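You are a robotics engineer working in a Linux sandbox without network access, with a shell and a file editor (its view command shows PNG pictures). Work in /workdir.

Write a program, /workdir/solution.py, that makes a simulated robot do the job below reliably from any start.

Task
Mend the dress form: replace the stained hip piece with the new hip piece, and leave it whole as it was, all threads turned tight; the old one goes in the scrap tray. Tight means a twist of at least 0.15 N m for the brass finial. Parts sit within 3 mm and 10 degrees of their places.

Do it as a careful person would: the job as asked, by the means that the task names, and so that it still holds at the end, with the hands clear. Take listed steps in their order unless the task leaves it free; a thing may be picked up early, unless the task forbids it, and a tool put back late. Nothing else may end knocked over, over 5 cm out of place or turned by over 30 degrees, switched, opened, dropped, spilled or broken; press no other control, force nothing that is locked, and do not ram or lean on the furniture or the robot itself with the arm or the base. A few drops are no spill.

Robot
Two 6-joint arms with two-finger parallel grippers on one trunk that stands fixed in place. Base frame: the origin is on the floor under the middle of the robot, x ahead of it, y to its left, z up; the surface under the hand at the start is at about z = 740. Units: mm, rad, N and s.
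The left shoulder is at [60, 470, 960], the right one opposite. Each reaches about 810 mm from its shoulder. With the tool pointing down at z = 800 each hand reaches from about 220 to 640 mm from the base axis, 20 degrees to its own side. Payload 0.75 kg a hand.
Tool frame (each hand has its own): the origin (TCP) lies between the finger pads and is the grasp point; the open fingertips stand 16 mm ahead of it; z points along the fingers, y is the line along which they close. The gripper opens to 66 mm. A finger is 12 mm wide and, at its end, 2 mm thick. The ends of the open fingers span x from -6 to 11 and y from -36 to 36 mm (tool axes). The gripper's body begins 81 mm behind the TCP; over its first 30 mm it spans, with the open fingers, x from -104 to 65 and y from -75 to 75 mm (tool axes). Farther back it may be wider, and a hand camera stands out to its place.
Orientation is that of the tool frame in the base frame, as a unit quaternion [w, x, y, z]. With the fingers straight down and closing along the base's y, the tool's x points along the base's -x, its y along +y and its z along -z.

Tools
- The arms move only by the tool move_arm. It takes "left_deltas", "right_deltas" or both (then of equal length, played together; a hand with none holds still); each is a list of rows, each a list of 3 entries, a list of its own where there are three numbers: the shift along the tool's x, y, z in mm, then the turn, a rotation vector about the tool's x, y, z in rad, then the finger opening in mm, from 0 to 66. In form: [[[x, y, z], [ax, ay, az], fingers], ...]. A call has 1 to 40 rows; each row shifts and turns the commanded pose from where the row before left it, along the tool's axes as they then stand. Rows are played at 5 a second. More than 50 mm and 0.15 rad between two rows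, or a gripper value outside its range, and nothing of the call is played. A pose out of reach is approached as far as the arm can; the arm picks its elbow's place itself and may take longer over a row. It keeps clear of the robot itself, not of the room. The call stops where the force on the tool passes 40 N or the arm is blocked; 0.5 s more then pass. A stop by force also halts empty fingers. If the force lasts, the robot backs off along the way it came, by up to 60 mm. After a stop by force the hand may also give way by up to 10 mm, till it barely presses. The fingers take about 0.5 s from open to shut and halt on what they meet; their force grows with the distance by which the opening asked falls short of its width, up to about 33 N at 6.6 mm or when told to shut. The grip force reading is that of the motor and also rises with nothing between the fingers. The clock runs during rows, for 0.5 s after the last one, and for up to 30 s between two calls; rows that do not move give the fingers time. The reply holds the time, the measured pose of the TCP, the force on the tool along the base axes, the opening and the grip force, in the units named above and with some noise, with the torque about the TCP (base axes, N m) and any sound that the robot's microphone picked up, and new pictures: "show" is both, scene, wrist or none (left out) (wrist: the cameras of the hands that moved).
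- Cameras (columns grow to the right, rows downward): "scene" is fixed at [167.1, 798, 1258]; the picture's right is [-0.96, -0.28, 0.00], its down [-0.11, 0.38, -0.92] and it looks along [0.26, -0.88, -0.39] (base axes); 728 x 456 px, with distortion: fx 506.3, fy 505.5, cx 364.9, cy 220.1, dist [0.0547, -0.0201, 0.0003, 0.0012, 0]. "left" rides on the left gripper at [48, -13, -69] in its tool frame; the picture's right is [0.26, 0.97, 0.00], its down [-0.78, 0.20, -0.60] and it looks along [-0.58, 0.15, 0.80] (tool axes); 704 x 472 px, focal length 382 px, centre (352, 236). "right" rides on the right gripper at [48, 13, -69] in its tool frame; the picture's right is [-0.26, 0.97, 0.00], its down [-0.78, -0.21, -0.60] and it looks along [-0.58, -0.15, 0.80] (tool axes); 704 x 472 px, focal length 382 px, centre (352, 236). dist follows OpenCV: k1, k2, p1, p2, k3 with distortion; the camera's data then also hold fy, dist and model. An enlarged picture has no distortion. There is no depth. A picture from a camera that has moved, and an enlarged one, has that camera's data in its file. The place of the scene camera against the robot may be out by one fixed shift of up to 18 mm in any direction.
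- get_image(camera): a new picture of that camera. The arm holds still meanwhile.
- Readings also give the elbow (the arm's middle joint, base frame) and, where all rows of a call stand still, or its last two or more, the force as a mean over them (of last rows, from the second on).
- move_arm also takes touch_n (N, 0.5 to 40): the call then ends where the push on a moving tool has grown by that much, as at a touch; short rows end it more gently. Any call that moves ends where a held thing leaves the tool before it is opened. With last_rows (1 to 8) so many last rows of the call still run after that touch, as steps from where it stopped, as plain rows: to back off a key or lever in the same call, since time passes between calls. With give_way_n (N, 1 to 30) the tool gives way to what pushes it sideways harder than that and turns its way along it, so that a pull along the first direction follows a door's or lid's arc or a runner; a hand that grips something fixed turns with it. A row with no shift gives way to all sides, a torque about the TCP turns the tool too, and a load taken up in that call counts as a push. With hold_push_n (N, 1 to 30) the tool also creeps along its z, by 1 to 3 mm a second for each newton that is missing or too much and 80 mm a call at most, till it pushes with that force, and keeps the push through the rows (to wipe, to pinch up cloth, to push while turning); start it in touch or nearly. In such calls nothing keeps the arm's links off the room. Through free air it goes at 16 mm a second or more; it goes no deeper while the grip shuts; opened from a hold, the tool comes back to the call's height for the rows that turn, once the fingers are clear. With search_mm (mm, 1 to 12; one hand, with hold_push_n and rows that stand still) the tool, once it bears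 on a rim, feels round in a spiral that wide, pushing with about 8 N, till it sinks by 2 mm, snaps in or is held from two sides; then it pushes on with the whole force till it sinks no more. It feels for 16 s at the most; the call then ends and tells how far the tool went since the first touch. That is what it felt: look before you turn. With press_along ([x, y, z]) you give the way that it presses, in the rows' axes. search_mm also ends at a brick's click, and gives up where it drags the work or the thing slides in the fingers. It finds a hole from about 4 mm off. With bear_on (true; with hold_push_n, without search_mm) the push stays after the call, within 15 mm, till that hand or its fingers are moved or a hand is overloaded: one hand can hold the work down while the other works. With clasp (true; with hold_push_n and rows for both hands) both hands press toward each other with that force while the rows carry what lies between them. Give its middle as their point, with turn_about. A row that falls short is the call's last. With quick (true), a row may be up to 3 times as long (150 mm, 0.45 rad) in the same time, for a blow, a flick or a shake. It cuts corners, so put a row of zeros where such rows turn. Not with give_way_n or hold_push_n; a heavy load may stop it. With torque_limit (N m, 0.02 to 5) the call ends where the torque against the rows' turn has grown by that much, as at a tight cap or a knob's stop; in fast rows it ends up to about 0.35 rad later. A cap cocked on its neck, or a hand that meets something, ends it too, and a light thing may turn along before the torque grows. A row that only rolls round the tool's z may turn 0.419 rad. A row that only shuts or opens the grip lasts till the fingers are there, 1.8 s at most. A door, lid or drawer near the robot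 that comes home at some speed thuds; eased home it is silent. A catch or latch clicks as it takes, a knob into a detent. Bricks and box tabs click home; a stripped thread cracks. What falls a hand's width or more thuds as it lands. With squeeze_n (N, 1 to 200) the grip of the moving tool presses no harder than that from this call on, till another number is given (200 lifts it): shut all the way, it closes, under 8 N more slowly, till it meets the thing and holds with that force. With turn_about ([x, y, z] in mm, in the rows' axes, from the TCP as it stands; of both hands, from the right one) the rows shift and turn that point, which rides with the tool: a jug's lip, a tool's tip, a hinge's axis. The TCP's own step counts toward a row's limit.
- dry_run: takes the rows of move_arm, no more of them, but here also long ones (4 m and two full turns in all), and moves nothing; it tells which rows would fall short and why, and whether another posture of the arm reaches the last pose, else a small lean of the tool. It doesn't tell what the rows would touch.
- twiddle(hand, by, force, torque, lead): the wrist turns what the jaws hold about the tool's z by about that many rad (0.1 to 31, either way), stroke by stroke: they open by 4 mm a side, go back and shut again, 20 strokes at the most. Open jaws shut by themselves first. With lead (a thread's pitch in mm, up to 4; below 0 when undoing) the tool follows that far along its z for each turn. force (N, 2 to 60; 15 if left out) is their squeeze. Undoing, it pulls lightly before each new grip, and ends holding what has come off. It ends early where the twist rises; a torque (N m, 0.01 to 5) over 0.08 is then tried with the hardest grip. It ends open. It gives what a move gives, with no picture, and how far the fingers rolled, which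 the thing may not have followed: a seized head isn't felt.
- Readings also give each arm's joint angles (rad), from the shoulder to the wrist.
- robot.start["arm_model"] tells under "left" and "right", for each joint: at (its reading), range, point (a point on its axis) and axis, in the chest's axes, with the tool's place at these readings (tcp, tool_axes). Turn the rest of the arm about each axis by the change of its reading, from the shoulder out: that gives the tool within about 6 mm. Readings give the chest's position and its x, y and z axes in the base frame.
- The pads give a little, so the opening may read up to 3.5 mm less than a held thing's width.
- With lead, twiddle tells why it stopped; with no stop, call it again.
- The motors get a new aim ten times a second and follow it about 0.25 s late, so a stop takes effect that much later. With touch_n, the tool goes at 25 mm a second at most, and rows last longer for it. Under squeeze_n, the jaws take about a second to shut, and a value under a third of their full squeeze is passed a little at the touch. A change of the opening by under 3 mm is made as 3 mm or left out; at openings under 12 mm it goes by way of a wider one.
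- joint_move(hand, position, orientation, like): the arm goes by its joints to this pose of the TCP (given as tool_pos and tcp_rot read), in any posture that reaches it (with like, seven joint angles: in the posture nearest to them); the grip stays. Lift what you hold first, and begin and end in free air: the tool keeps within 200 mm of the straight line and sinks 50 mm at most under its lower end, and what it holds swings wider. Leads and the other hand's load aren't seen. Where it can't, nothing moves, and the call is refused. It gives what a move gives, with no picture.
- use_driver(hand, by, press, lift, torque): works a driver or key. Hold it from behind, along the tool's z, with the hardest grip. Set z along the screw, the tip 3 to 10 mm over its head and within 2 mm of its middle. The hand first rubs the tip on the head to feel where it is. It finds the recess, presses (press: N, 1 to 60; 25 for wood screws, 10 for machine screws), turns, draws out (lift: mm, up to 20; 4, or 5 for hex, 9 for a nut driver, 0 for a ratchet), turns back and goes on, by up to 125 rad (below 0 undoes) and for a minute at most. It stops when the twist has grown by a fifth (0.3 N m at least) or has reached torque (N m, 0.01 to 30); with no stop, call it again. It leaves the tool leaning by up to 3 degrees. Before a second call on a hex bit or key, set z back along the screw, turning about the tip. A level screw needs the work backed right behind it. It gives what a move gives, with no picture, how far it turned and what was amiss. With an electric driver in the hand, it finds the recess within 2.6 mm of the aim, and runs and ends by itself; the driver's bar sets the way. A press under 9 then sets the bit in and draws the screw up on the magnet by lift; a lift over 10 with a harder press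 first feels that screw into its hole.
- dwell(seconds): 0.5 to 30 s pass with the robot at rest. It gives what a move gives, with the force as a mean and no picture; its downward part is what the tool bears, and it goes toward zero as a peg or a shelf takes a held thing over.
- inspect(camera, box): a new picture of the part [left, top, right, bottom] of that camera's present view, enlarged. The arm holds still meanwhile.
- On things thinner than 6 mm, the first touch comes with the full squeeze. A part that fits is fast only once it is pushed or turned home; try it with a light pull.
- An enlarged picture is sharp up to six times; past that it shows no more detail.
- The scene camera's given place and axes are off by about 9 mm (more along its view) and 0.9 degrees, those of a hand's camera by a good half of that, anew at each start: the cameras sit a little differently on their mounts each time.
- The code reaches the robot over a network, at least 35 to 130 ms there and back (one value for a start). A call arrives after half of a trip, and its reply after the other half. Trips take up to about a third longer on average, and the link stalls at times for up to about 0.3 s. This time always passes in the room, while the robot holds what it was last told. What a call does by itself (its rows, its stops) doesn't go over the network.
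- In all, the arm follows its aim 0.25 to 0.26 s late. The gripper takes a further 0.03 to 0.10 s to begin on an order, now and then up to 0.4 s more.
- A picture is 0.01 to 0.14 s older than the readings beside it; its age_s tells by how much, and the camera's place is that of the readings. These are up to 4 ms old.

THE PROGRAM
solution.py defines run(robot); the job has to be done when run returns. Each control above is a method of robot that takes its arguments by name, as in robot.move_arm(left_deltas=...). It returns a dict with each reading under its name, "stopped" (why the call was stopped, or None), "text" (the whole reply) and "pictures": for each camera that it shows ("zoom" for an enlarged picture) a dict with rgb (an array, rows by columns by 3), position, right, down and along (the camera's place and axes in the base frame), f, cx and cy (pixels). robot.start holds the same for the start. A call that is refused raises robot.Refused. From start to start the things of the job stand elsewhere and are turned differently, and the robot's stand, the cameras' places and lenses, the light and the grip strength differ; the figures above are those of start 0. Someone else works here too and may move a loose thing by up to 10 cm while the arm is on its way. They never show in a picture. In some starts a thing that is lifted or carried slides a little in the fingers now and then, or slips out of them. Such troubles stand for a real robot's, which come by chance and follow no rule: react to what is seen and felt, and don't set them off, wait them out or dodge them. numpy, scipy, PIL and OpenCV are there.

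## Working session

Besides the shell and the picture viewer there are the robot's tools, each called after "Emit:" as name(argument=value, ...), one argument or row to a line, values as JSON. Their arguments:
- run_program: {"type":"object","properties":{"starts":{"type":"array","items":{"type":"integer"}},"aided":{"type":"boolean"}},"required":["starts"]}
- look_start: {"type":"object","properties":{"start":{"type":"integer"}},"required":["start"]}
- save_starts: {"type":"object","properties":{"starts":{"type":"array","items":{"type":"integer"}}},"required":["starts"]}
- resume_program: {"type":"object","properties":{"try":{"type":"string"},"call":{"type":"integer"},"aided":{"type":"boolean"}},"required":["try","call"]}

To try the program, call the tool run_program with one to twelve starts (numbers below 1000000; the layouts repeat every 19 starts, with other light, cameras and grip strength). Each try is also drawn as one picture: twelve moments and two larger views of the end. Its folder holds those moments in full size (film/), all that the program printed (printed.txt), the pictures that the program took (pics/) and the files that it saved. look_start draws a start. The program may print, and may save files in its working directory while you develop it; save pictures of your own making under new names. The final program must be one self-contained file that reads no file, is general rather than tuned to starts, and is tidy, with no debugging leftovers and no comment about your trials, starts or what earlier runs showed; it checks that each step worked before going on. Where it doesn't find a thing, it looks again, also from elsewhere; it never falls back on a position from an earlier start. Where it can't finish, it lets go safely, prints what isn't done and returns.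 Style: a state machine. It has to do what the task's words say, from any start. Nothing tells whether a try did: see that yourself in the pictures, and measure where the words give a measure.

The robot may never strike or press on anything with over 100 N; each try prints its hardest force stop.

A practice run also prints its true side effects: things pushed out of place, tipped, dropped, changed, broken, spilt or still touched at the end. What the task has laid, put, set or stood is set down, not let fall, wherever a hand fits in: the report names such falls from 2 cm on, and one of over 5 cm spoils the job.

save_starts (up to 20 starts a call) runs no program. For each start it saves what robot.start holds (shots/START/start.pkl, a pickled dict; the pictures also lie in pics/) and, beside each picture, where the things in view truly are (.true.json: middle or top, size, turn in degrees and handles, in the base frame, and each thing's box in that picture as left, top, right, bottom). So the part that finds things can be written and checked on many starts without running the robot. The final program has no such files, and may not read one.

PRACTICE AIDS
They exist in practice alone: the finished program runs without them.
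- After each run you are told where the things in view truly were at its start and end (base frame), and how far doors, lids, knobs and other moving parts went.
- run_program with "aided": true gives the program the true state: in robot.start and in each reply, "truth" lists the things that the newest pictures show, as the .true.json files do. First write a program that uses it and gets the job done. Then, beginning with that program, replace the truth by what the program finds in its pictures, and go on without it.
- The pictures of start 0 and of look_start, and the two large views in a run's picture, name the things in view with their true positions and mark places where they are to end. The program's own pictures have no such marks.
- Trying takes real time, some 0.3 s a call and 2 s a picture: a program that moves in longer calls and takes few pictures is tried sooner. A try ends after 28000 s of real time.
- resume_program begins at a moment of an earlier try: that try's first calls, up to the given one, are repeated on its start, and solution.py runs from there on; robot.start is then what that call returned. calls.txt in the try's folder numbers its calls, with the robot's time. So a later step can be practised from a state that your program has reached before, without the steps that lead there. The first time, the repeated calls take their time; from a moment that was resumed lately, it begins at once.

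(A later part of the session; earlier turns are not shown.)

View /workdir/v/a.jpg

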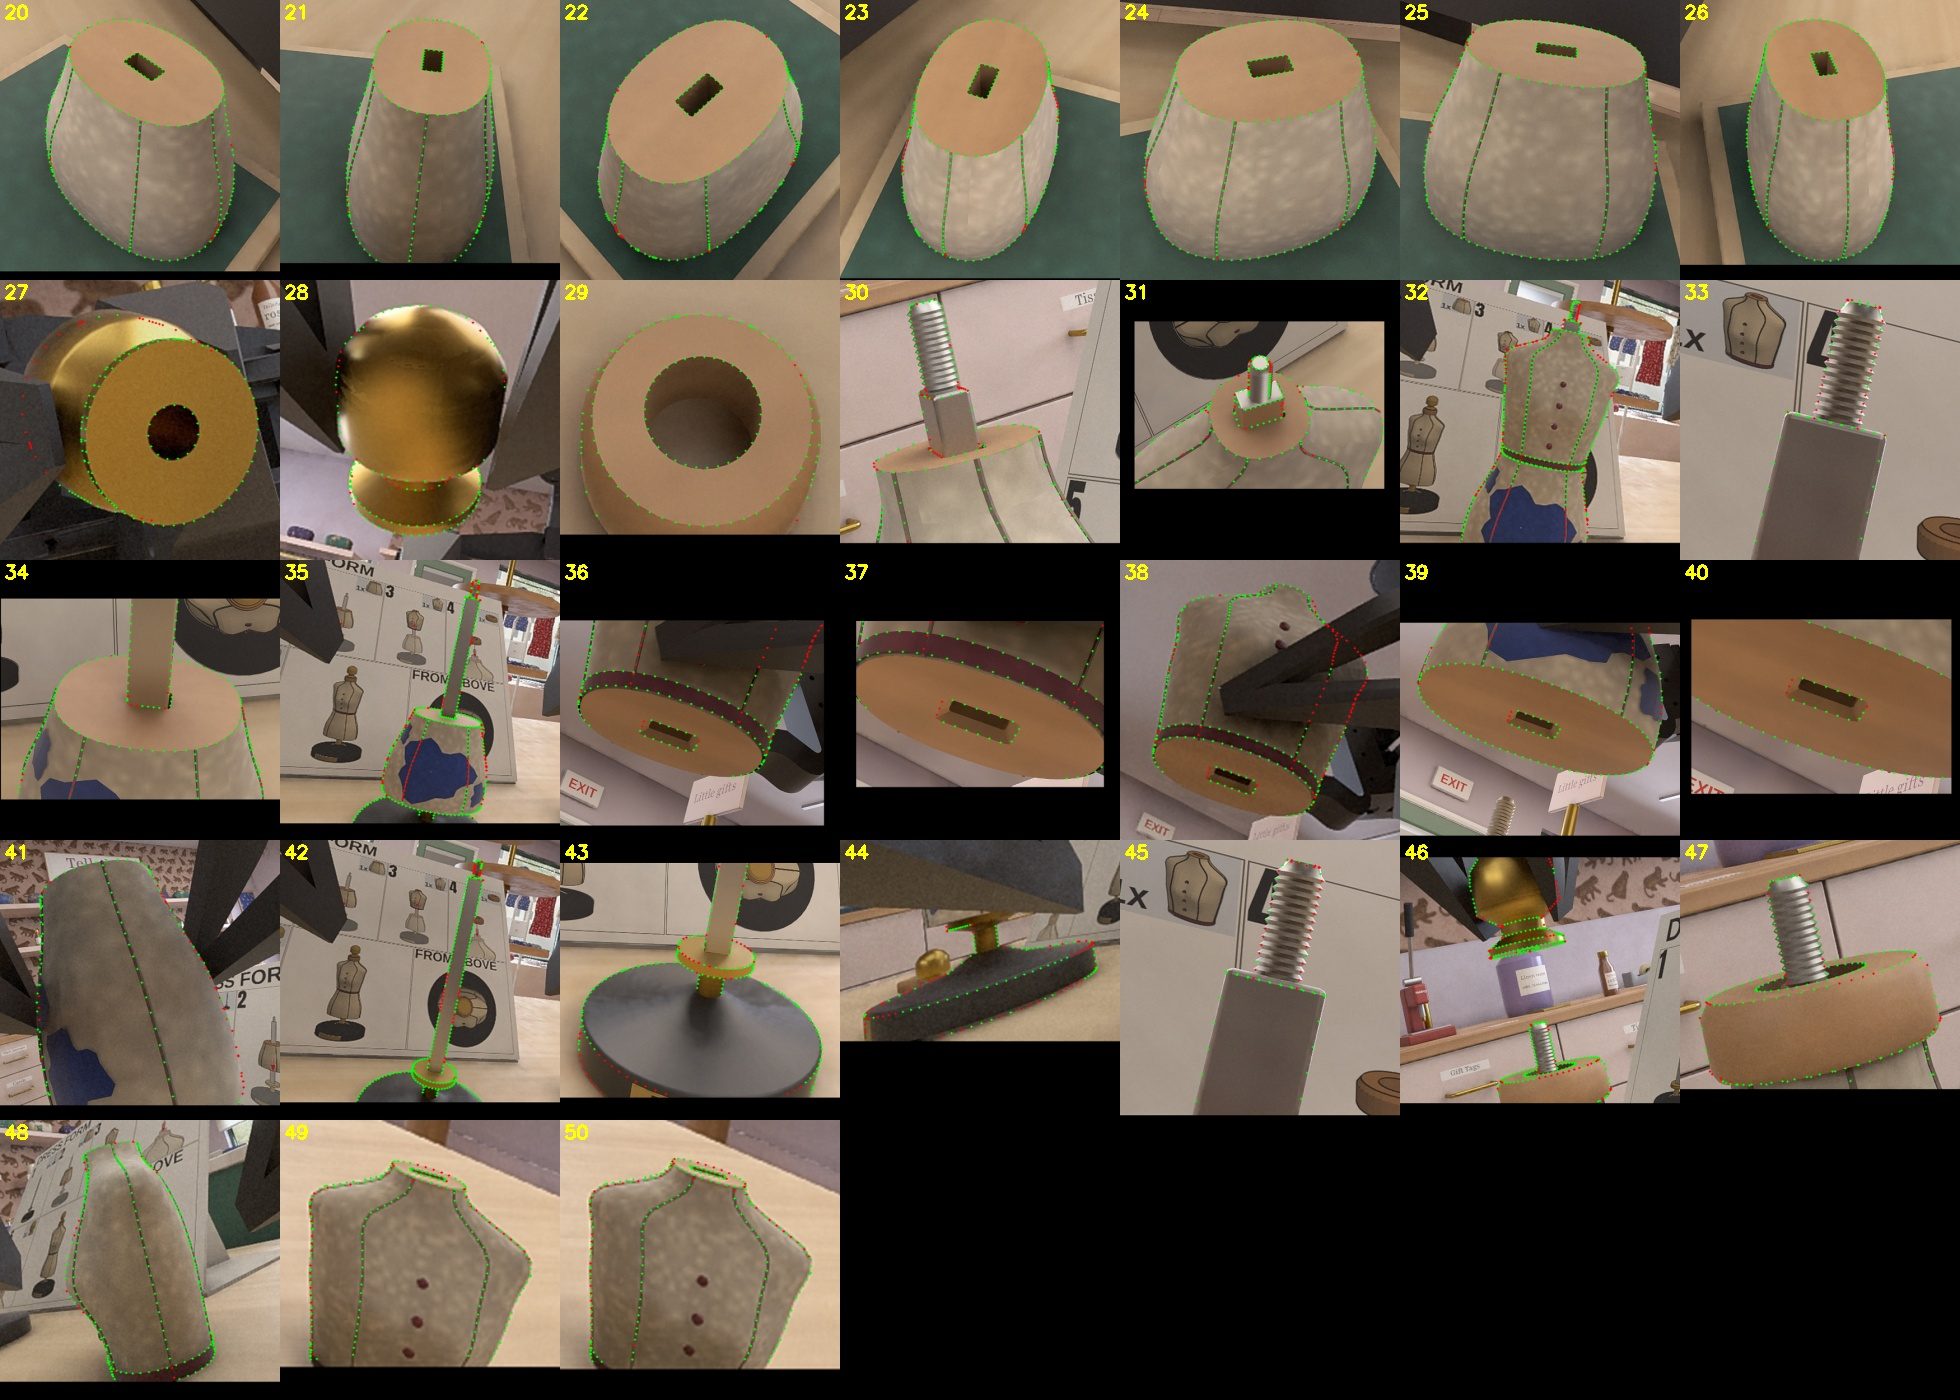

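```bash
cd /workdir; wc -l src/*.py dev/*.py; cat src/a_head.py src/b_shapes.py
```

```text
  212 src/a_head.py
  180 src/b_shapes.py
  206 src/c_calib.py
  130 src/d_fit.py
   28 src/e_plan.py
  159 src/f_arm.py
   32 dev/dv.py
   32 dev/fit1.py
   32 dev/fit2.py
   36 dev/fit3.py
   50 dev/kin.py
    6 dev/lib.py
   85 dev/rig0.py
   75 dev/sfm.py
   89 dev/shopt.py
   31 dev/shp.py
    7 dev/sv.py
   25 dev/t_cal.py
   32 dev/t_cal2.py
   20 dev/t_fing.py
   10 dev/t_o2.py
   24 dev/t_ortho.py
   25 dev/t_sag.py
   13 dev/t_servo.py
   38 dev/x.py
 1577 total
"""Mends the dress form: swaps the stained hip piece for the new one.

The arms first calibrate themselves from their own pictures. Parts are then
found by fitting their shapes to those pictures, and a state machine takes the
form apart and builds it up again, checking every step.

Units: mm, rad, N, s; angles named azimuth, dip and roll are in degrees.
"""
import copy
import itertools

import cv2
import numpy as np
from scipy import ndimage, sparse
from scipy.spatial import ConvexHull
from scipy.spatial.transform import Rotation

HANDS = ("left", "right")
UP = np.array([0.0, 0.0, 1.0])
TABLE_Z = 740.0


# ---------------------------------------------------------------- geometry

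def rot_axis(a, i, j):
    R = np.zeros(np.shape(a) + (3, 3))
    R[..., i, i] = R[..., j, j] = np.cos(a)
    R[..., j, i] = np.sin(a)
    R[..., i, j] = -R[..., j, i]
    R[..., 3 - i - j, 3 - i - j] = 1.0
    return R


def rot_z(a):
    return rot_axis(a, 0, 1)


def rot_y(a):
    return rot_axis(a, 2, 0)


def rot_exp(v):
    return Rotation.from_rotvec(v).as_matrix()


def rot_log(R):
    return Rotation.from_matrix(R).as_rotvec()


def unit(v):
    return v / np.maximum(np.linalg.norm(v, axis=-1, keepdims=True), 1e-9)


def wrap(a, period=2 * np.pi):
    return (a + period / 2) % period - period / 2


def nearest_rotation(M):
    U, _, Vt = np.linalg.svd(np.asarray(M, float))
    return U @ Vt


def cross_matrices(v):
    return np.cross(np.eye(3), v[..., None, :])


def aim(azimuth, dip, roll=0.0):
    """Tool axes that point to an azimuth and dip; with no roll the camera is below."""
    return rot_z(np.radians(azimuth)) @ rot_y(np.radians(90 + dip)) @ rot_z(np.radians(roll))


def heading(v):
    return np.degrees(np.arctan2(v[1], v[0]))


class Pose:
    """A rigid transform: place p and axes R (as columns)."""

    def __init__(self, p=(0.0, 0.0, 0.0), R=np.eye(3)):
        self.p, self.R = np.array(p, float), np.array(R, float)

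    def __matmul__(self, other):
        return Pose(self.p + self.R @ other.p, self.R @ other.R)

    def __call__(self, points):
        return np.asarray(points, float) @ self.R.T + self.p

    def inv(self):
        return Pose(-self.R.T @ self.p, self.R.T)

    def shifted(self, d):
        return Pose(self.p + d, self.R)

    def raised(self, dz):
        return self.shifted(dz * UP)

    def nudged(self, d):
        """Shifted by d[:3] and turned on the spot by d[3:], both in the outer axes."""
        return Pose(self.p + d[:3], rot_exp(d[3:]) @ self.R)

    def to(self, other):
        """The nudge that leads to the other pose."""
        return np.r_[other.p - self.p, rot_log(other.R @ self.R.T)]

    def tilt(self):
        return np.degrees(np.arccos(np.clip(self.R[2, 2], -1, 1)))

    def yaw(self):
        return np.arctan2(self.R[1, 0] - self.R[0, 1], self.R[0, 0] + self.R[1, 1])


# -------------------------------------------------------------- kinematics

UPPER_ARM, ELBOW_OFFSET, FOREARM, HAND_LENGTH = 300.0, 59.55, 300.0, 199.75
JOINT_LOW = np.array([-3.054, -1.815, 0.035, -3.054, -1.833, -3.054])
JOINT_HIGH = np.array([3.054, 1.222, 3.107, 3.054, 2.199, 3.054])

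# How an arm differs from its drawing, with the spread to be expected: joint zeros,
# camera shift, camera turn, shoulder shift, shoulder lean, link lengths.
FAULT_SPREAD = np.r_[[0.035] * 6, [6.0] * 3, [0.009] * 3, [1.2] * 3, [0.002] * 2, [0.6] * 2]


class Chain:
    """One arm's kinematics, as its motors read it and as it truly is."""

    def __init__(self, hand, start):
        self.side = side = 1.0 if hand == "left" else -1.0
        self.shoulder = np.add(start["arm_model"][hand]["point"][1], np.round(start["chest position"]))
        self.signs = np.array([-side, 1, 1, -side, 1, -side])
        self.mount = Pose([47.8, -12.6 * side, -69.35], nearest_rotation(np.transpose(
            [[0.2560 * side, 0.9667, 0.0], [-0.7763, 0.2056 * side, -0.5960], [-0.5762, 0.1526 * side, 0.8030]])))
        self.faults = np.zeros(len(FAULT_SPREAD))

    def links(self, q, stretch=(0.0, 0.0)):
        """Elbow, wrist, tool point and tool axes for one or many sets of joint angles."""
        q = np.moveaxis(q, -1, 0)
        upper = rot_z(q[0]) @ rot_y(q[1])
        fore = upper @ rot_y(q[2])
        elbow = self.shoulder + upper @ [ELBOW_OFFSET, 0, UPPER_ARM + stretch[0]]
        wrist = elbow + (FOREARM + stretch[1]) * fore[..., 2]
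        R = fore @ rot_z(q[3]) @ rot_y(q[4]) @ rot_z(q[5])
        return elbow, wrist, wrist + HAND_LENGTH * R[..., 2], R

    def read_pose(self, q):
        return Pose(*self.links(q)[2:])

    def read_joints(self, pose, like):
        """Joint angles for a pose, with the wrist turned as in like; None out of reach."""
        w = pose.p - HAND_LENGTH * pose.R[:, 2] - self.shoulder
        upper, kink = np.hypot(ELBOW_OFFSET, UPPER_ARM), np.arctan2(ELBOW_OFFSET, UPPER_ARM)
        c = (w @ w - upper ** 2 - FOREARM ** 2) / (2 * upper * FOREARM)
        if abs(c) > 1:
            return None
        bend = np.arccos(c)
        q0 = np.arctan2(w[1], w[0])
        q1 = (np.arctan2(np.hypot(w[0], w[1]), w[2]) - kink
              - np.arctan2(FOREARM * np.sin(bend), upper + FOREARM * c))
        M = (rot_z(q0) @ rot_y(q1 + bend + kink)).T @ pose.R
        s = 1.0 if like[4] >= 0 else -1.0
        return np.array([q0, q1, bend + kink, np.arctan2(s * M[1, 2], s * M[0, 2]),
                         s * np.arccos(np.clip(M[2, 2], -1, 1)), np.arctan2(s * M[2, 1], -s * M[2, 0])])

    def true_pose(self, q, faults=None):
        f = self.faults if faults is None else faults
        tool = Pose(*self.links(q + f[:6], f[17:19])[2:])
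        lean = rot_exp([f[15], f[16], 0.0])
        return Pose(self.shoulder + f[12:15] + lean @ (tool.p - self.shoulder), lean @ tool.R)

    def camera_mount(self, faults=None):
        f = self.faults if faults is None else faults
        return self.mount.nudged(f[6:12])

    def camera_pose(self, q, faults=None):
        return self.true_pose(q, faults) @ self.camera_mount(faults)

    def joints_for(self, pose, like):
        """Joint readings at which the tool truly has this pose; None out of reach."""
        f = self.faults
        lean = rot_exp([f[15], f[16], 0.0]).T
        goal = Pose(self.shoulder + lean @ (pose.p - self.shoulder - f[12:15]), lean @ pose.R)
        like = like + f[:6]
        q = self.read_joints(goal, like)
        if q is not None:
            q = self.read_joints(goal.shifted(goal.p - self.links(q, f[17:19])[2]), like)
        return None if q is None else q - f[:6]

    def jacobian(self, q):
        """Shift and turn of the tool for a turn of each joint."""
        elbow, wrist, tool, R = self.links(q)
        across = rot_z(q[0])[:, 1]
        bend = (rot_z(q[0]) @ rot_y(q[1] + q[2]) @ rot_z(q[3]))[:, 1]
        axes = np.array([UP, across, across, unit(wrist - elbow), bend, R[:, 2]])
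        pivots = np.array([self.shoulder, self.shoulder, elbow, wrist, wrist, wrist])
        return np.c_[np.cross(axes, tool - pivots), axes].T

    def weight_torques(self, q):
        """Rough torque of the arm's own weight on each joint, in N m."""
        elbow, wrist, tool, _ = self.links(q)
        J = self.jacobian(q)
        masses = [(7.8, (self.shoulder + elbow) / 2, 2), (8.8, elbow + 0.57 * (wrist - elbow), 3),
                  (8.8, wrist + 0.43 * (tool - wrist), 6)]
        return sum(-1e-3 * weight * (J[2] + np.cross(J[3:].T, at - tool)[:, 2]) * (np.arange(6) < carried_by)
                   for weight, at, carried_by in masses)

    def sag(self, q):
        """How far each joint hangs beyond its command."""
        return self.weight_torques(q) * [0.0, 0.0022, 0.0028, 0.008, 0.006, 0.0]

    def stiction(self, q):
        """How far each joint trails a command that moves."""
        return (np.array([0.0055, 0.0035, 0.007, 0.0026, 0.002, 0.004])
                + np.abs(self.weight_torques(q)) * [0.0, 0.001, 0.0, 0.0, 0.0, 0.0])


# ------------------------------------------------------------------ shapes

def span_inside(normals, offsets, start, way):
    """The part of each segment start + t * way (t from 0 to 1) that lies behind all planes."""
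    rate = way @ normals.T
    t = (offsets - start @ normals.T) / np.where(np.abs(rate) < 1e-9, 1e-9, rate)
    entering = rate <= -1e-9
    return np.where(entering, t, 0.0).max(1).clip(min=0.0), np.where(entering, 1.0, t).min(1).clip(max=1.0)


class Hull:
    """A convex solid round its corners."""

    def __init__(self, corners):
        self.corners = np.array(corners, float)
        planes = np.unique(ConvexHull(self.corners).equations.round(6), axis=0)
        self.normals, self.offsets = planes[:, :3], -planes[:, 3]

    def distance(self, points):
        return (points @ self.normals.T - self.offsets).max(-1)

    def hides(self, points, eye, slack):
        enter, leave = span_inside(self.normals, self.offsets - slack, points, eye - points)
        return enter < leave

    def outline(self, eye):
        return np.zeros((0, 7))


def box(xs, ys, zs):
    return Hull(list(itertools.product(xs, ys, zs)))


class Loft:
    """An upright solid with oval sections.

    Its rows hold height, half length (x), half width (y) and the chest's swell towards -y.
    Rows of two make it round.
    """

    def __init__(self, rows, squareness=2.0, step=2.5, chest=(0.0, 1.0)):
        self.rows = np.array([(*row, row[1], 0.0) if len(row) == 2 else (*row, 0.0)[:4] for row in rows], float)
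        self.squareness, self.step, self.chest = squareness, step, chest
        levels = np.concatenate([np.linspace(a[0] + 0.02, b[0] - 0.02, int(np.linalg.norm(b - a) / step) + 2)
                                 for a, b in zip(self.rows, self.rows[1:])])[:, None]
        turn = np.linspace(0, 2 * np.pi, 61)
        self.grid = self.surface(levels, turn)
        self.normals = unit(np.cross(self.surface(levels, turn + 0.01) - self.surface(levels, turn - 0.01),
                                     self.surface(levels + 0.01, turn) - self.grid))
        self.corners = self.grid[:, ::5].reshape(-1, 3)
        self.bounds = box(*zip(self.grid.min((0, 1)), self.grid.max((0, 1))))

    def column(self, k, z):
        return np.interp(z, self.rows[:, 0], self.rows[:, k])

    def half_width(self, x, y, z):
        if not self.rows[:, 3].any():
            return self.column(2, z)
        middle, spread = self.chest
        swell = np.exp(-((x - middle) / spread) ** 2) + np.exp(-((x + middle) / spread) ** 2)
        return self.column(2, z) + (y < 0) * self.column(3, z) * swell

    def surface(self, z, turn):
        c, s = np.cos(turn), np.sin(turn)
        scale = (np.abs(c) ** self.squareness + np.abs(s) ** self.squareness) ** (-1 / self.squareness)
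        x = self.column(1, z) * c * scale
        return np.stack(np.broadcast_arrays(x, self.half_width(x, s, z) * s * scale, z), -1)

    def distance(self, points):
        x, y, z = np.moveaxis(points, -1, 0)
        n = self.squareness
        size = (np.abs(x / self.column(1, z)) ** n + np.abs(y / self.half_width(x, y, z)) ** n + 1e-9) ** (1 / n)
        radial = (np.hypot(x, y) + 1e-3) * (1 - 1 / size)
        axial = np.maximum(self.rows[0, 0] - z, z - self.rows[-1, 0])
        return np.where((radial > 0) & (axial > 0), np.hypot(radial, axial), np.maximum(radial, axial))

    def hides(self, points, eye, slack):
        enter, leave = span_inside(self.bounds.normals, self.bounds.offsets, points, eye - points)
        hidden = enter < leave
        t = np.linspace(enter[hidden], leave[hidden], 26)[1:-1, :, None]
        hidden[hidden] = (self.distance(points[hidden] + t * (eye - points[hidden])) < -slack).any(0)
        return hidden

    def outline(self, eye):
        """Marks along the silhouette."""
        facing = ((eye - self.grid) * self.normals).sum(-1)
        both = np.concatenate([self.grid, self.normals], -1)
        found = []
        for f, v in ((facing, both), (facing.T[::2], both.transpose(1, 0, 2)[::2])):
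            i, j = np.nonzero(f[:, :-1] * f[:, 1:] < 0)
            found.append(v[i, j] + (f[i, j] / (f[i, j] - f[i, j + 1]))[:, None] * (v[i, j + 1] - v[i, j]))
        found = np.concatenate(found)
        found = found[np.unique(np.round(found[:, :3] / self.step), axis=0, return_index=True)[1]]
        return np.c_[found[:, :3], unit(np.cross(found[:, 3:], eye - found[:, :3])), np.zeros(len(found))]

    def rim(self, z, scale=1.0):
        return curve(self.surface(z, np.linspace(0, 2 * np.pi, 121)) * [scale, scale, 1.0], self.step)

    def seam(self, turn):
        return curve(self.surface(self.rows[:, 0], turn) + 0.15 * rot_z(turn)[:, 0], self.step, width=0.8)


def curve(corners, step, width=0.0):
    """Marks along a polyline: place, tangent and, for a dark line instead of an edge, its width."""
    corners = np.array(corners, float)
    length = np.r_[0, np.cumsum(np.linalg.norm(np.diff(corners, axis=0), axis=1))]
    count = max(int(length[-1] / step), 1)
    at = (np.arange(count) + 0.5) * length[-1] / count
    before, after = (np.transpose([np.interp(at + d, length, c) for c in corners.T]) for d in (-0.2, 0.2))
    return np.c_[(before + after) / 2, unit(after - before), np.full(count, width)]


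def oblong(half_x, half_y, z, step, corner=0.6):
    """Marks along a level rectangle, short of its corners."""
    a, b = half_x - corner, half_y - corner
    return np.concatenate([curve([(s * x0, s * y0, z), (s * x1, s * y1, z)], step) for s in (1, -1)
                           for x0, y0, x1, y1 in ((-a, half_y, a, half_y), (half_x, -b, half_x, b))])


def circle(radius, z, step):
    return curve(rot_z(np.linspace(0, 2 * np.pi, 121)) @ [radius, 0.0, z], step)


class Shape:
    """Solids, the edges and lines that show on them, and patches of a telling colour."""

    def __init__(self, solids, marks=(), patches=None, symmetry=1):
        self.solids, self.patches, self.symmetry = solids, patches or {}, symmetry
        self.marks = np.concatenate([np.zeros((0, 7)), *marks])
        self.corners = np.concatenate([s.corners for s in solids])
        self.middle = (self.corners.min(0) + self.corners.max(0)) / 2
        self.radius = np.linalg.norm(self.corners - self.middle, axis=1).max()
        self.height = self.corners[:, 2].max()

    def distance(self, points):
        return np.min([s.distance(points) for s in self.solids], axis=0)

    def hides(self, points, eye, slack):
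        return np.any([s.hides(points, eye, slack) for s in self.solids], axis=0)

    def contour(self, eye):
        """The marks that show from there."""
        marks = np.concatenate([self.marks, *(s.outline(eye) for s in self.solids)])
        return marks[~self.hides(marks[:, :3], eye, 0.35)]


class Body:
    """A shape at a place."""

    def __init__(self, name, shape, pose=None):
        self.name, self.shape, self.pose = name, shape, pose

    def at(self, pose):
        return Body(self.name, self.shape, pose)

    @property
    def middle(self):
        return self.pose(self.shape.middle)

    def distance(self, points):
        return self.shape.distance(self.pose.inv()(points))

    def hides(self, points, eye, slack=0.0):
        sight = points - eye
        along = np.clip(sight @ (self.middle - eye) / np.maximum((sight ** 2).sum(1), 1e-9), 0, 1)
        near = np.linalg.norm(eye + along[:, None] * sight - self.middle, axis=1) < self.shape.radius - slack
        if near.any():
            inverse = self.pose.inv()
            near[near] = self.shape.hides(inverse(points[near]), inverse(eye), slack)
        return near


def hand_shape(opening):
    fingers = [Hull([(x, side * (opening / 2 + y), z) for z, xs, ys in (
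        (15.5, (-2, 9), (0, 2)), (-48, (-27, 25), (5.5, 29)), (-75, (-21, 21), (7, 29))) for x in xs for y in ys])
        for side in (1, -1)]
    return Shape(fingers + [box((-21, 28), (-78, 78), (-104, -72)), box((-38, 28), (-32, 32), (-230, -104)),
                            box((-116, -38), (-24, 24), (-141, -95))])
```

```bash
cd /workdir; cat src/c_calib.py src/d_fit.py
```

```text
# ------------------------------------------------- pictures and calibration

class View:
    """One picture of a hand's camera, with the joint readings that belong to it."""

    def __init__(self, chain, picture, q, opening):
        self.chain, self.q, self.opening = chain, q, opening
        self.rgb = np.ascontiguousarray(picture["rgb"], np.uint8)
        self.f = float(picture["f"])
        self.centre = np.array([picture["cx"], picture["cy"]], float) - 0.5
        self.size = np.array(self.rgb.shape[1::-1])
        self._tones = {}
        self.update()

    def update(self):
        self.tool = self.chain.true_pose(self.q)
        self.camera = self.tool @ self.chain.camera_mount()
        self.hands = [Body("hand", hand_shape(self.opening), self.tool)]
        if getattr(self, "other", None):
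            chain, q, opening = self.other
            self.hands.append(Body("hand", hand_shape(opening), chain.true_pose(q)))

    def nudged(self, nudge):
        view = copy.copy(self)
        view.camera = self.camera.nudged(nudge)
        return view

    def tones(self, blur):
        """Log brightness and two colour differences, blurred by so many pixels."""
        level = int(np.log2(max(blur, 1.0)) * 2)
        if level not in self._tones:
            r, g, b = np.log(self.rgb.astype(np.float32) + 16).transpose(2, 0, 1)
            tones = np.dstack([0.3 * r + 0.5 * g + 0.2 * b, 1.5 * (r - g), 0.75 * (r + g) - 1.5 * b])
            self._tones[level] = cv2.GaussianBlur(tones, (0, 0), 0.5 * 2 ** (level / 2))
        return self._tones[level]

    def sample(self, uv, blur):
        flat = uv.reshape(-1, uv.shape[-2], 2).astype(np.float32)
        values = cv2.remap(self.tones(blur), flat, None, cv2.INTER_LINEAR, borderMode=cv2.BORDER_REPLICATE)
        return values.reshape(*uv.shape[:-1], 3)

    def project(self, points):
        x = (np.asarray(points, float) - self.camera.p) @ self.camera.R
        return self.f * x[..., :2] / np.maximum(x[..., 2:], 1.0) + self.centre

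    def depth(self, points):
        return (np.asarray(points, float) - self.camera.p) @ self.camera.R[:, 2]

    def rays(self, uv):
        x = (np.asarray(uv, float) - self.centre) / self.f
        return unit(np.concatenate([x, np.ones_like(x[..., :1])], -1) @ self.camera.R.T)

    def on_level(self, uv, z):
        """Where the rays of these pixels meet the level z."""
        d = self.rays(uv)
        return self.camera.p + d * (z - self.camera.p[2]) / np.minimum(d[..., 2:], -1e-3)

    def shows(self, uv, margin=0):
        return ((uv >= margin) & (uv <= self.size - 1 - margin)).all(-1)


class Calibration:
    """Bundle adjustment that finds the faults of both arms from the still surroundings."""

    PIXEL_NOISE = 0.35
    POSE_NOISE = np.array([0.15] * 3 + [0.0003] * 3)

    def __init__(self, chains):
        self.chains, self.views, self.features = list(chains), [], []
        self.sift = cv2.SIFT_create(1800, contrastThreshold=0.015, enable_precise_upscale=True)
        self.candidates = {}
        self.points = np.zeros((0, 3))
        self.covariance = None

    def add(self, view):
        grey = cv2.cvtColor(view.rgb, cv2.COLOR_RGB2GRAY)
        keys, descriptors = self.sift.detectAndCompute(grey, None)
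        if len(keys) < 30:
            return
        descriptors = np.sqrt(descriptors / np.maximum(descriptors.sum(1, keepdims=True), 1e-6))
        pixels = np.array([k.pt for k in keys])
        for i, (earlier_pixels, earlier) in enumerate(self.features):
            alike = earlier @ descriptors.T
            best = alike.argmax(1)
            gaps = np.sqrt(np.maximum(2 - 2 * np.partition(alike, -2, axis=1)[:, -2:], 1e-9))
            ratio = gaps[:, 1] / gaps[:, 0]
            moved = np.linalg.norm(pixels[best] - earlier_pixels, axis=1) > 3
            own = np.flatnonzero((ratio < 0.85) & moved & (alike.argmax(0)[best] == np.arange(len(best))))
            self.candidates[i, len(self.views)] = own, best[own], ratio[own]
        self.views.append(view)
        self.features.append((pixels, descriptors))

    def solve(self):
        """Returns the number of picture points that each arm's faults rest on."""
        if self.covariance is None:
            self._adjust(*self._tracks(rough=True), widest=30.0, steps=22)
        return self._adjust(*self._tracks(rough=False), widest=2.0, steps=9)

    def doubt(self, chain, q):
        """Standard deviation of the tool's place at q, in mm."""
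        n, k = len(FAULT_SPREAD), self.chains.index(chain)
        slope = self._slopes(chain.true_pose, chain, q)[:3]
        return np.sqrt(np.trace(slope @ self.covariance[k * n:k * n + n, k * n:k * n + n] @ slope.T))

    @staticmethod
    def _slopes(pose_of, chain, q):
        here = pose_of(q)
        return np.transpose([here.to(pose_of(q, chain.faults + step)) * 1e3
                             for step in np.diag(FAULT_SPREAD) * 1e-3])

    def _pair(self, i, j, rough):
        """The matches of two views that agree with their geometry."""
        a, b, ratio = self.candidates[i, j]
        first, second = self.views[i], self.views[j]
        uv_a, uv_b = self.features[i][0][a], self.features[j][0][b]
        ray_a, ray_b = first.rays(uv_a), second.rays(uv_b)
        base = unit(second.camera.p - first.camera.p)
        miss = np.abs((unit(np.cross(base, ray_a)) * ray_b).sum(1))
        if not rough:
            keep = (miss < 2.0 / first.f) & (ray_a @ base > ray_b @ base - 0.01)
            return (a[keep], b[keep]) if keep.sum() >= 8 else ((), ())
        keep = (miss < 0.2) & (ratio < 0.75)
        if keep.sum() < 15:
            return (), ()
        lens = np.array([[first.f, 0, first.centre[0]], [0, first.f, first.centre[1]], [0, 0, 1]])
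        _, fits = cv2.findEssentialMat(uv_a[keep], uv_b[keep], lens, cv2.USAC_ACCURATE, 0.999, 1.0)
        if fits is None or np.count_nonzero(fits) < 15:
            return (), ()
        return a[keep][fits.ravel() > 0], b[keep][fits.ravel() > 0]

    def _tracks(self, rough):
        """Sightings of points seen more than once: view number, point number, pixel."""
        counts = [len(uv) for uv, _ in self.features]
        first = np.r_[0, np.cumsum(counts)]
        links = np.array([(first[i] + a, first[j] + b) for i, j in self.candidates
                          for a, b in zip(*self._pair(i, j, rough))], int).reshape(-1, 2)
        graph = sparse.coo_matrix((np.ones(len(links)), links.T), shape=(first[-1],) * 2)
        label = sparse.csgraph.connected_components(graph, directed=False)[1]
        view = np.repeat(np.arange(len(counts)), counts)
        length = np.bincount(label)
        distinct = np.bincount(np.unique(label * len(counts) + view) // len(counts))
        keep = ((length > 1) & (length == distinct))[label]
        pixels = np.concatenate([uv for uv, _ in self.features])
        return view[keep], np.unique(label[keep], return_inverse=True)[1], pixels[keep]

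    def _triangulate(self, view, point, uv):
        rays = np.zeros((len(uv), 3))
        for i, v in enumerate(self.views):
            rays[view == i] = v.rays(uv[view == i])
        eyes = np.array([v.camera.p for v in self.views])[view]
        across = 1.0005 * np.eye(3) - rays[:, :, None] * rays[:, None, :]
        A, b = np.zeros((point.max() + 1, 3, 3)), np.zeros((point.max() + 1, 3, 1))
        np.add.at(A, point, across)
        np.add.at(b, point, across @ (eyes + 600 * rays)[..., None])
        return np.linalg.solve(A, b)[..., 0]

    def _adjust(self, view, point, uv, widest, steps):
        if len(view) < 50:
            return [0] * len(self.chains)
        views, n = self.views, len(FAULT_SPREAD)
        shared = n * len(self.chains)
        X = self._triangulate(view, point, uv)
        state = np.r_[np.concatenate([c.faults / FAULT_SPREAD for c in self.chains]), np.zeros(6 * len(views))]
        f, centre = views[0].f, views[0].centre

        def spread_out(blocks, index, count):
            width = blocks.shape[2]
            return sparse.bsr_matrix((blocks, index, np.arange(len(index) + 1)),
                                     shape=(2 * len(index), width * count)).tocsr()

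        for step in range(steps):
            lever = np.c_[np.zeros((6 * len(views), shared)), np.diag(np.tile(self.POSE_NOISE, len(views)))]
            for i, v in enumerate(views):
                k = n * self.chains.index(v.chain)
                lever[6 * i:6 * i + 6, k:k + n] = self._slopes(v.chain.camera_pose, v.chain, v.q)
            cameras = [v.camera.nudged(d * self.POSE_NOISE) for v, d in zip(views, state[shared:].reshape(-1, 6))]
            R = np.array([c.R for c in cameras])[view]
            sight = X[point] - np.array([c.p for c in cameras])[view]
            x = np.einsum("nji,nj->ni", R, sight)
            z = np.maximum(x[:, 2:], 40.0)
            error = f * x[:, :2] / z + centre - uv
            miss = np.linalg.norm(error, axis=1)
            weight = (x[:, 2] > 40) / np.hypot(1, miss / max(0.6, widest * 0.75 ** step)) / self.PIXEL_NOISE
            lens = np.concatenate([np.tile(np.eye(2), (len(x), 1, 1)), -(x[:, :2] / z)[..., None]], 2)
            by_point = (f * weight[:, None] / z)[..., None] * lens @ R.transpose(0, 2, 1)
            by_camera = np.concatenate([-by_point, by_point @ cross_matrices(sight)], 2)
            Jc, Jx = spread_out(by_camera, view, len(views)), spread_out(by_point, point, len(X))
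            Hx = np.tile(1e-5 * np.eye(3), (len(X), 1, 1))
            np.add.at(Hx, point, by_point.transpose(0, 2, 1) @ by_point)
            Hx_inv = sparse.bsr_matrix((np.linalg.inv(Hx), np.arange(len(X)), np.arange(len(X) + 1))).tocsr()
            e, W = (error * weight[:, None]).ravel(), Jc.T @ Jx
            H = lever.T @ (Jc.T @ Jc - W @ Hx_inv @ W.T).toarray() @ lever + np.eye(len(state))
            change = -np.linalg.solve(H, lever.T @ (Jc.T @ e - W @ (Hx_inv @ (Jx.T @ e))) + state)
            X -= (Hx_inv @ (Jx.T @ e + W.T @ (lever @ change))).reshape(-1, 3)
            state += change
            for k, chain in enumerate(self.chains):
                chain.faults = state[k * n:k * n + n] * FAULT_SPREAD
            for v in views:
                v.update()
        good = miss < 1.0
        self.covariance = np.linalg.inv(H)[:shared, :shared]
        self.points = X[np.bincount(point[good], minlength=len(X)) >= 3]
        owner = np.array([self.chains.index(v.chain) for v in views])[view]
        return [int(np.count_nonzero(good & (owner == k))) for k in range(len(self.chains))]


# ------------------------------------------------- fitting shapes to pictures

class Sighting:
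    """The marks of one body in one view, with the edges found beside them."""

    CHOICES = 3

    def __init__(self, body, view, others, reach):
        self.view = view
        marks = body.shape.contour(body.pose.inv()(view.camera.p))
        self.total = len(marks)
        places = body.pose(marks[:, :3])
        seen = view.shows(view.project(places), 2) & (view.depth(places) > 25)
        for other in others:
            seen[seen] = ~other.hides(places[seen], view.camera.p, 0.35)
        for hand in view.hands:
            seen[seen] = ~hand.hides(places[seen], view.camera.p, -0.6)
        self.marks, places = marks[seen], places[seen]
        self.uv = view.project(places)
        way = view.project(places + 0.1 * self.marks[:, 3:6] @ body.pose.R.T) - self.uv
        self.normals = unit(way) @ [[0, 1], [-1, 0]]
        self.scale = view.f / np.median(view.depth(places)) if seen.any() else 1.0
        self.offsets, self.strengths = np.zeros((2, len(places), self.CHOICES))
        if seen.any():
            self._find_edges(max(reach * self.scale, 3.0))

    def _find_edges(self, reach):
        step = max(0.5, reach / 20, 0.05 * self.scale)
        blur = max(0.8, 1.5 * step) / step
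        half_line = max(1.8, 0.9 * self.scale) / step
        pad = int(3 * blur + half_line) + 1
        across = np.arange(-int(reach / step) - pad, int(reach / step) + pad + 1) * step
        along = np.linspace(-1, 1, 5) * max(1.5, 0.5 * self.scale)
        tangents = self.normals @ [[0, -1], [1, 0]]
        at = (self.uv[:, None, None] + along[:, None, None] * tangents[:, None, None]
              + across[:, None] * self.normals[:, None, None])
        patches = self.view.sample(at, step)
        profile = ndimage.gaussian_filter1d(patches.mean(1), blur, axis=1, mode="nearest")
        slope = np.linalg.norm(np.gradient(profile, axis=1), axis=2) * 2.5 * blur
        askew = np.linalg.norm(ndimage.gaussian_filter1d(patches[:, -1] - patches[:, 0], blur, axis=1), axis=2)
        light = profile[..., 0]
        sides = [ndimage.shift(light, (0, d), order=1, mode="nearest") for d in (-half_line, half_line)]
        dark = (sides[0] + sides[1]) / 2 - light - 0.3 * np.abs(sides[0] - sides[1])
        response = np.where(self.marks[:, 6:] > 0, 1.5 * dark, slope)
        before, here, after = (response[:, pad + d:len(across) - pad + d] for d in (-1, 0, 1))
        contrast = np.maximum(here - 0.5 * askew[:, pad:-pad], 0) * ((here > before) & (here >= after))
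        best = np.argsort(-contrast, axis=1)[:, :self.CHOICES]
        before, here, after, contrast = (np.take_along_axis(a, best, 1) for a in (before, here, after, contrast))
        fraction = np.clip(0.5 * (after - before) / np.maximum(2 * here - before - after, 1e-6), -0.5, 0.5)
        self.offsets = across[pad + best] + fraction * step
        self.strengths = contrast ** 2 / (contrast ** 2 + EDGE_CONTRAST ** 2)

    def pull(self, pose, camera, spread):
        """For each mark: how far off its edge lies (px), how sure that is, and the slopes by a nudge."""
        places = pose(self.marks[:, :3])
        x = camera.inv()(places)
        uv = self.view.f * x[:, :2] / x[:, 2:] + self.view.centre
        gaps = self.offsets - ((uv - self.uv) * self.normals).sum(1)[:, None]
        sigma = np.hypot(0.6, spread * self.scale)
        votes = self.strengths * np.exp(-0.5 * (gaps / sigma) ** 2)
        total = votes.sum(1)
        by_x = np.c_[self.normals, -(self.normals * x[:, :2]).sum(1) / x[:, 2]] * self.view.f / x[:, 2:]
        gap = (votes * gaps).sum(1) / np.maximum(total, 1e-9)
        return gap, total / (total + 0.25) / (2 * sigma) ** 2, places, by_x @ camera.R.T, votes.max(1)


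EDGE_CONTRAST = 0.07


class Fit:
    """Moves bodies, and each view a little, until the bodies' marks lie on edges in the pictures.

    Each body comes with the spread (mm, rad; base axes) of its pose as it is given.
    """

    VIEW_SPREAD = np.array([0.7] * 3 + [0.001] * 3)

    def __init__(self, spreads, views, others=(), reach=6.0, view_spread=1.0):
        self.bodies, self.views, self.others = list(spreads), list(views), list(others)
        self.pairs = list(itertools.product(range(len(self.bodies)), range(len(self.views))))
        self.spread = np.concatenate([*spreads.values(), *[self.VIEW_SPREAD * view_spread] * len(views)])
        self.state = np.zeros((len(self.bodies) + len(self.views), 6))
        self.cameras = [v.camera for v in views]
        while True:
            self._descend(reach)
            if reach < 1.0:
                break
            reach *= 0.42

    def pose(self, body):
        nudge = self.state[self.bodies.index(body)]
        turned = rot_exp(nudge[3:]) @ body.pose.R
        return Pose(body.middle + nudge[:3] - turned @ body.shape.middle, turned)

    def score(self, body):
        """The share of the body's visible marks that lie on an edge."""
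        return self._support[self.bodies.index(body)].sum() / max(self._count[self.bodies.index(body)].sum(), 30)

    def doubt(self, body):
        """Standard deviations of the body's place and turn."""
        return self._doubt[self.bodies.index(body)]

    def _descend(self, reach):
        count = len(self.bodies)
        placed = [b.at(self.pose(b)) for b in self.bodies]
        views = [v.nudged(d) for v, d in zip(self.views, self.state[count:])]
        self.sightings = [Sighting(placed[i], views[k], placed[:i] + placed[i + 1:] + self.others, reach)
                          for i, k in self.pairs]
        self._support, self._count = np.zeros((2, count, len(views)))
        for spread in np.geomspace(reach / 2, reach / 5, 6):
            H, g = np.diag(self.spread ** -2.0), -self.state.ravel() / self.spread ** 2
            poses = [self.pose(b) for b in self.bodies]
            cameras = [v.camera.nudged(d) for v, d in zip(self.views, self.state[count:])]
            for (i, k), sighting in zip(self.pairs, self.sightings):
                gap, weight, places, slope, votes = sighting.pull(poses[i], cameras[k], max(spread, 0.15))
                J = np.c_[slope, np.cross(places - poses[i](self.bodies[i].shape.middle), slope),
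                          -slope, -np.cross(places - cameras[k].p, slope)]
                index = np.r_[6 * i:6 * i + 6, 6 * (count + k):6 * (count + k) + 6]
                H[np.ix_(index, index)] += (J.T * weight) @ J
                g[index] += J.T @ (weight * gap)
                self._support[i, k], self._count[i, k] = votes.sum(), len(votes)
            self.state += 1.3 * np.linalg.solve(H, g).reshape(-1, 6)
        self._doubt = np.sqrt(np.diag(np.linalg.inv(H))).reshape(-1, 6)


def spread(shift, rise, tilt, yaw):
    """How well a pose is known: mm sideways, mm in height, degrees of tilt and of yaw."""
    return np.r_[shift, shift, rise, np.radians([tilt, tilt, yaw])] + 1e-6
```

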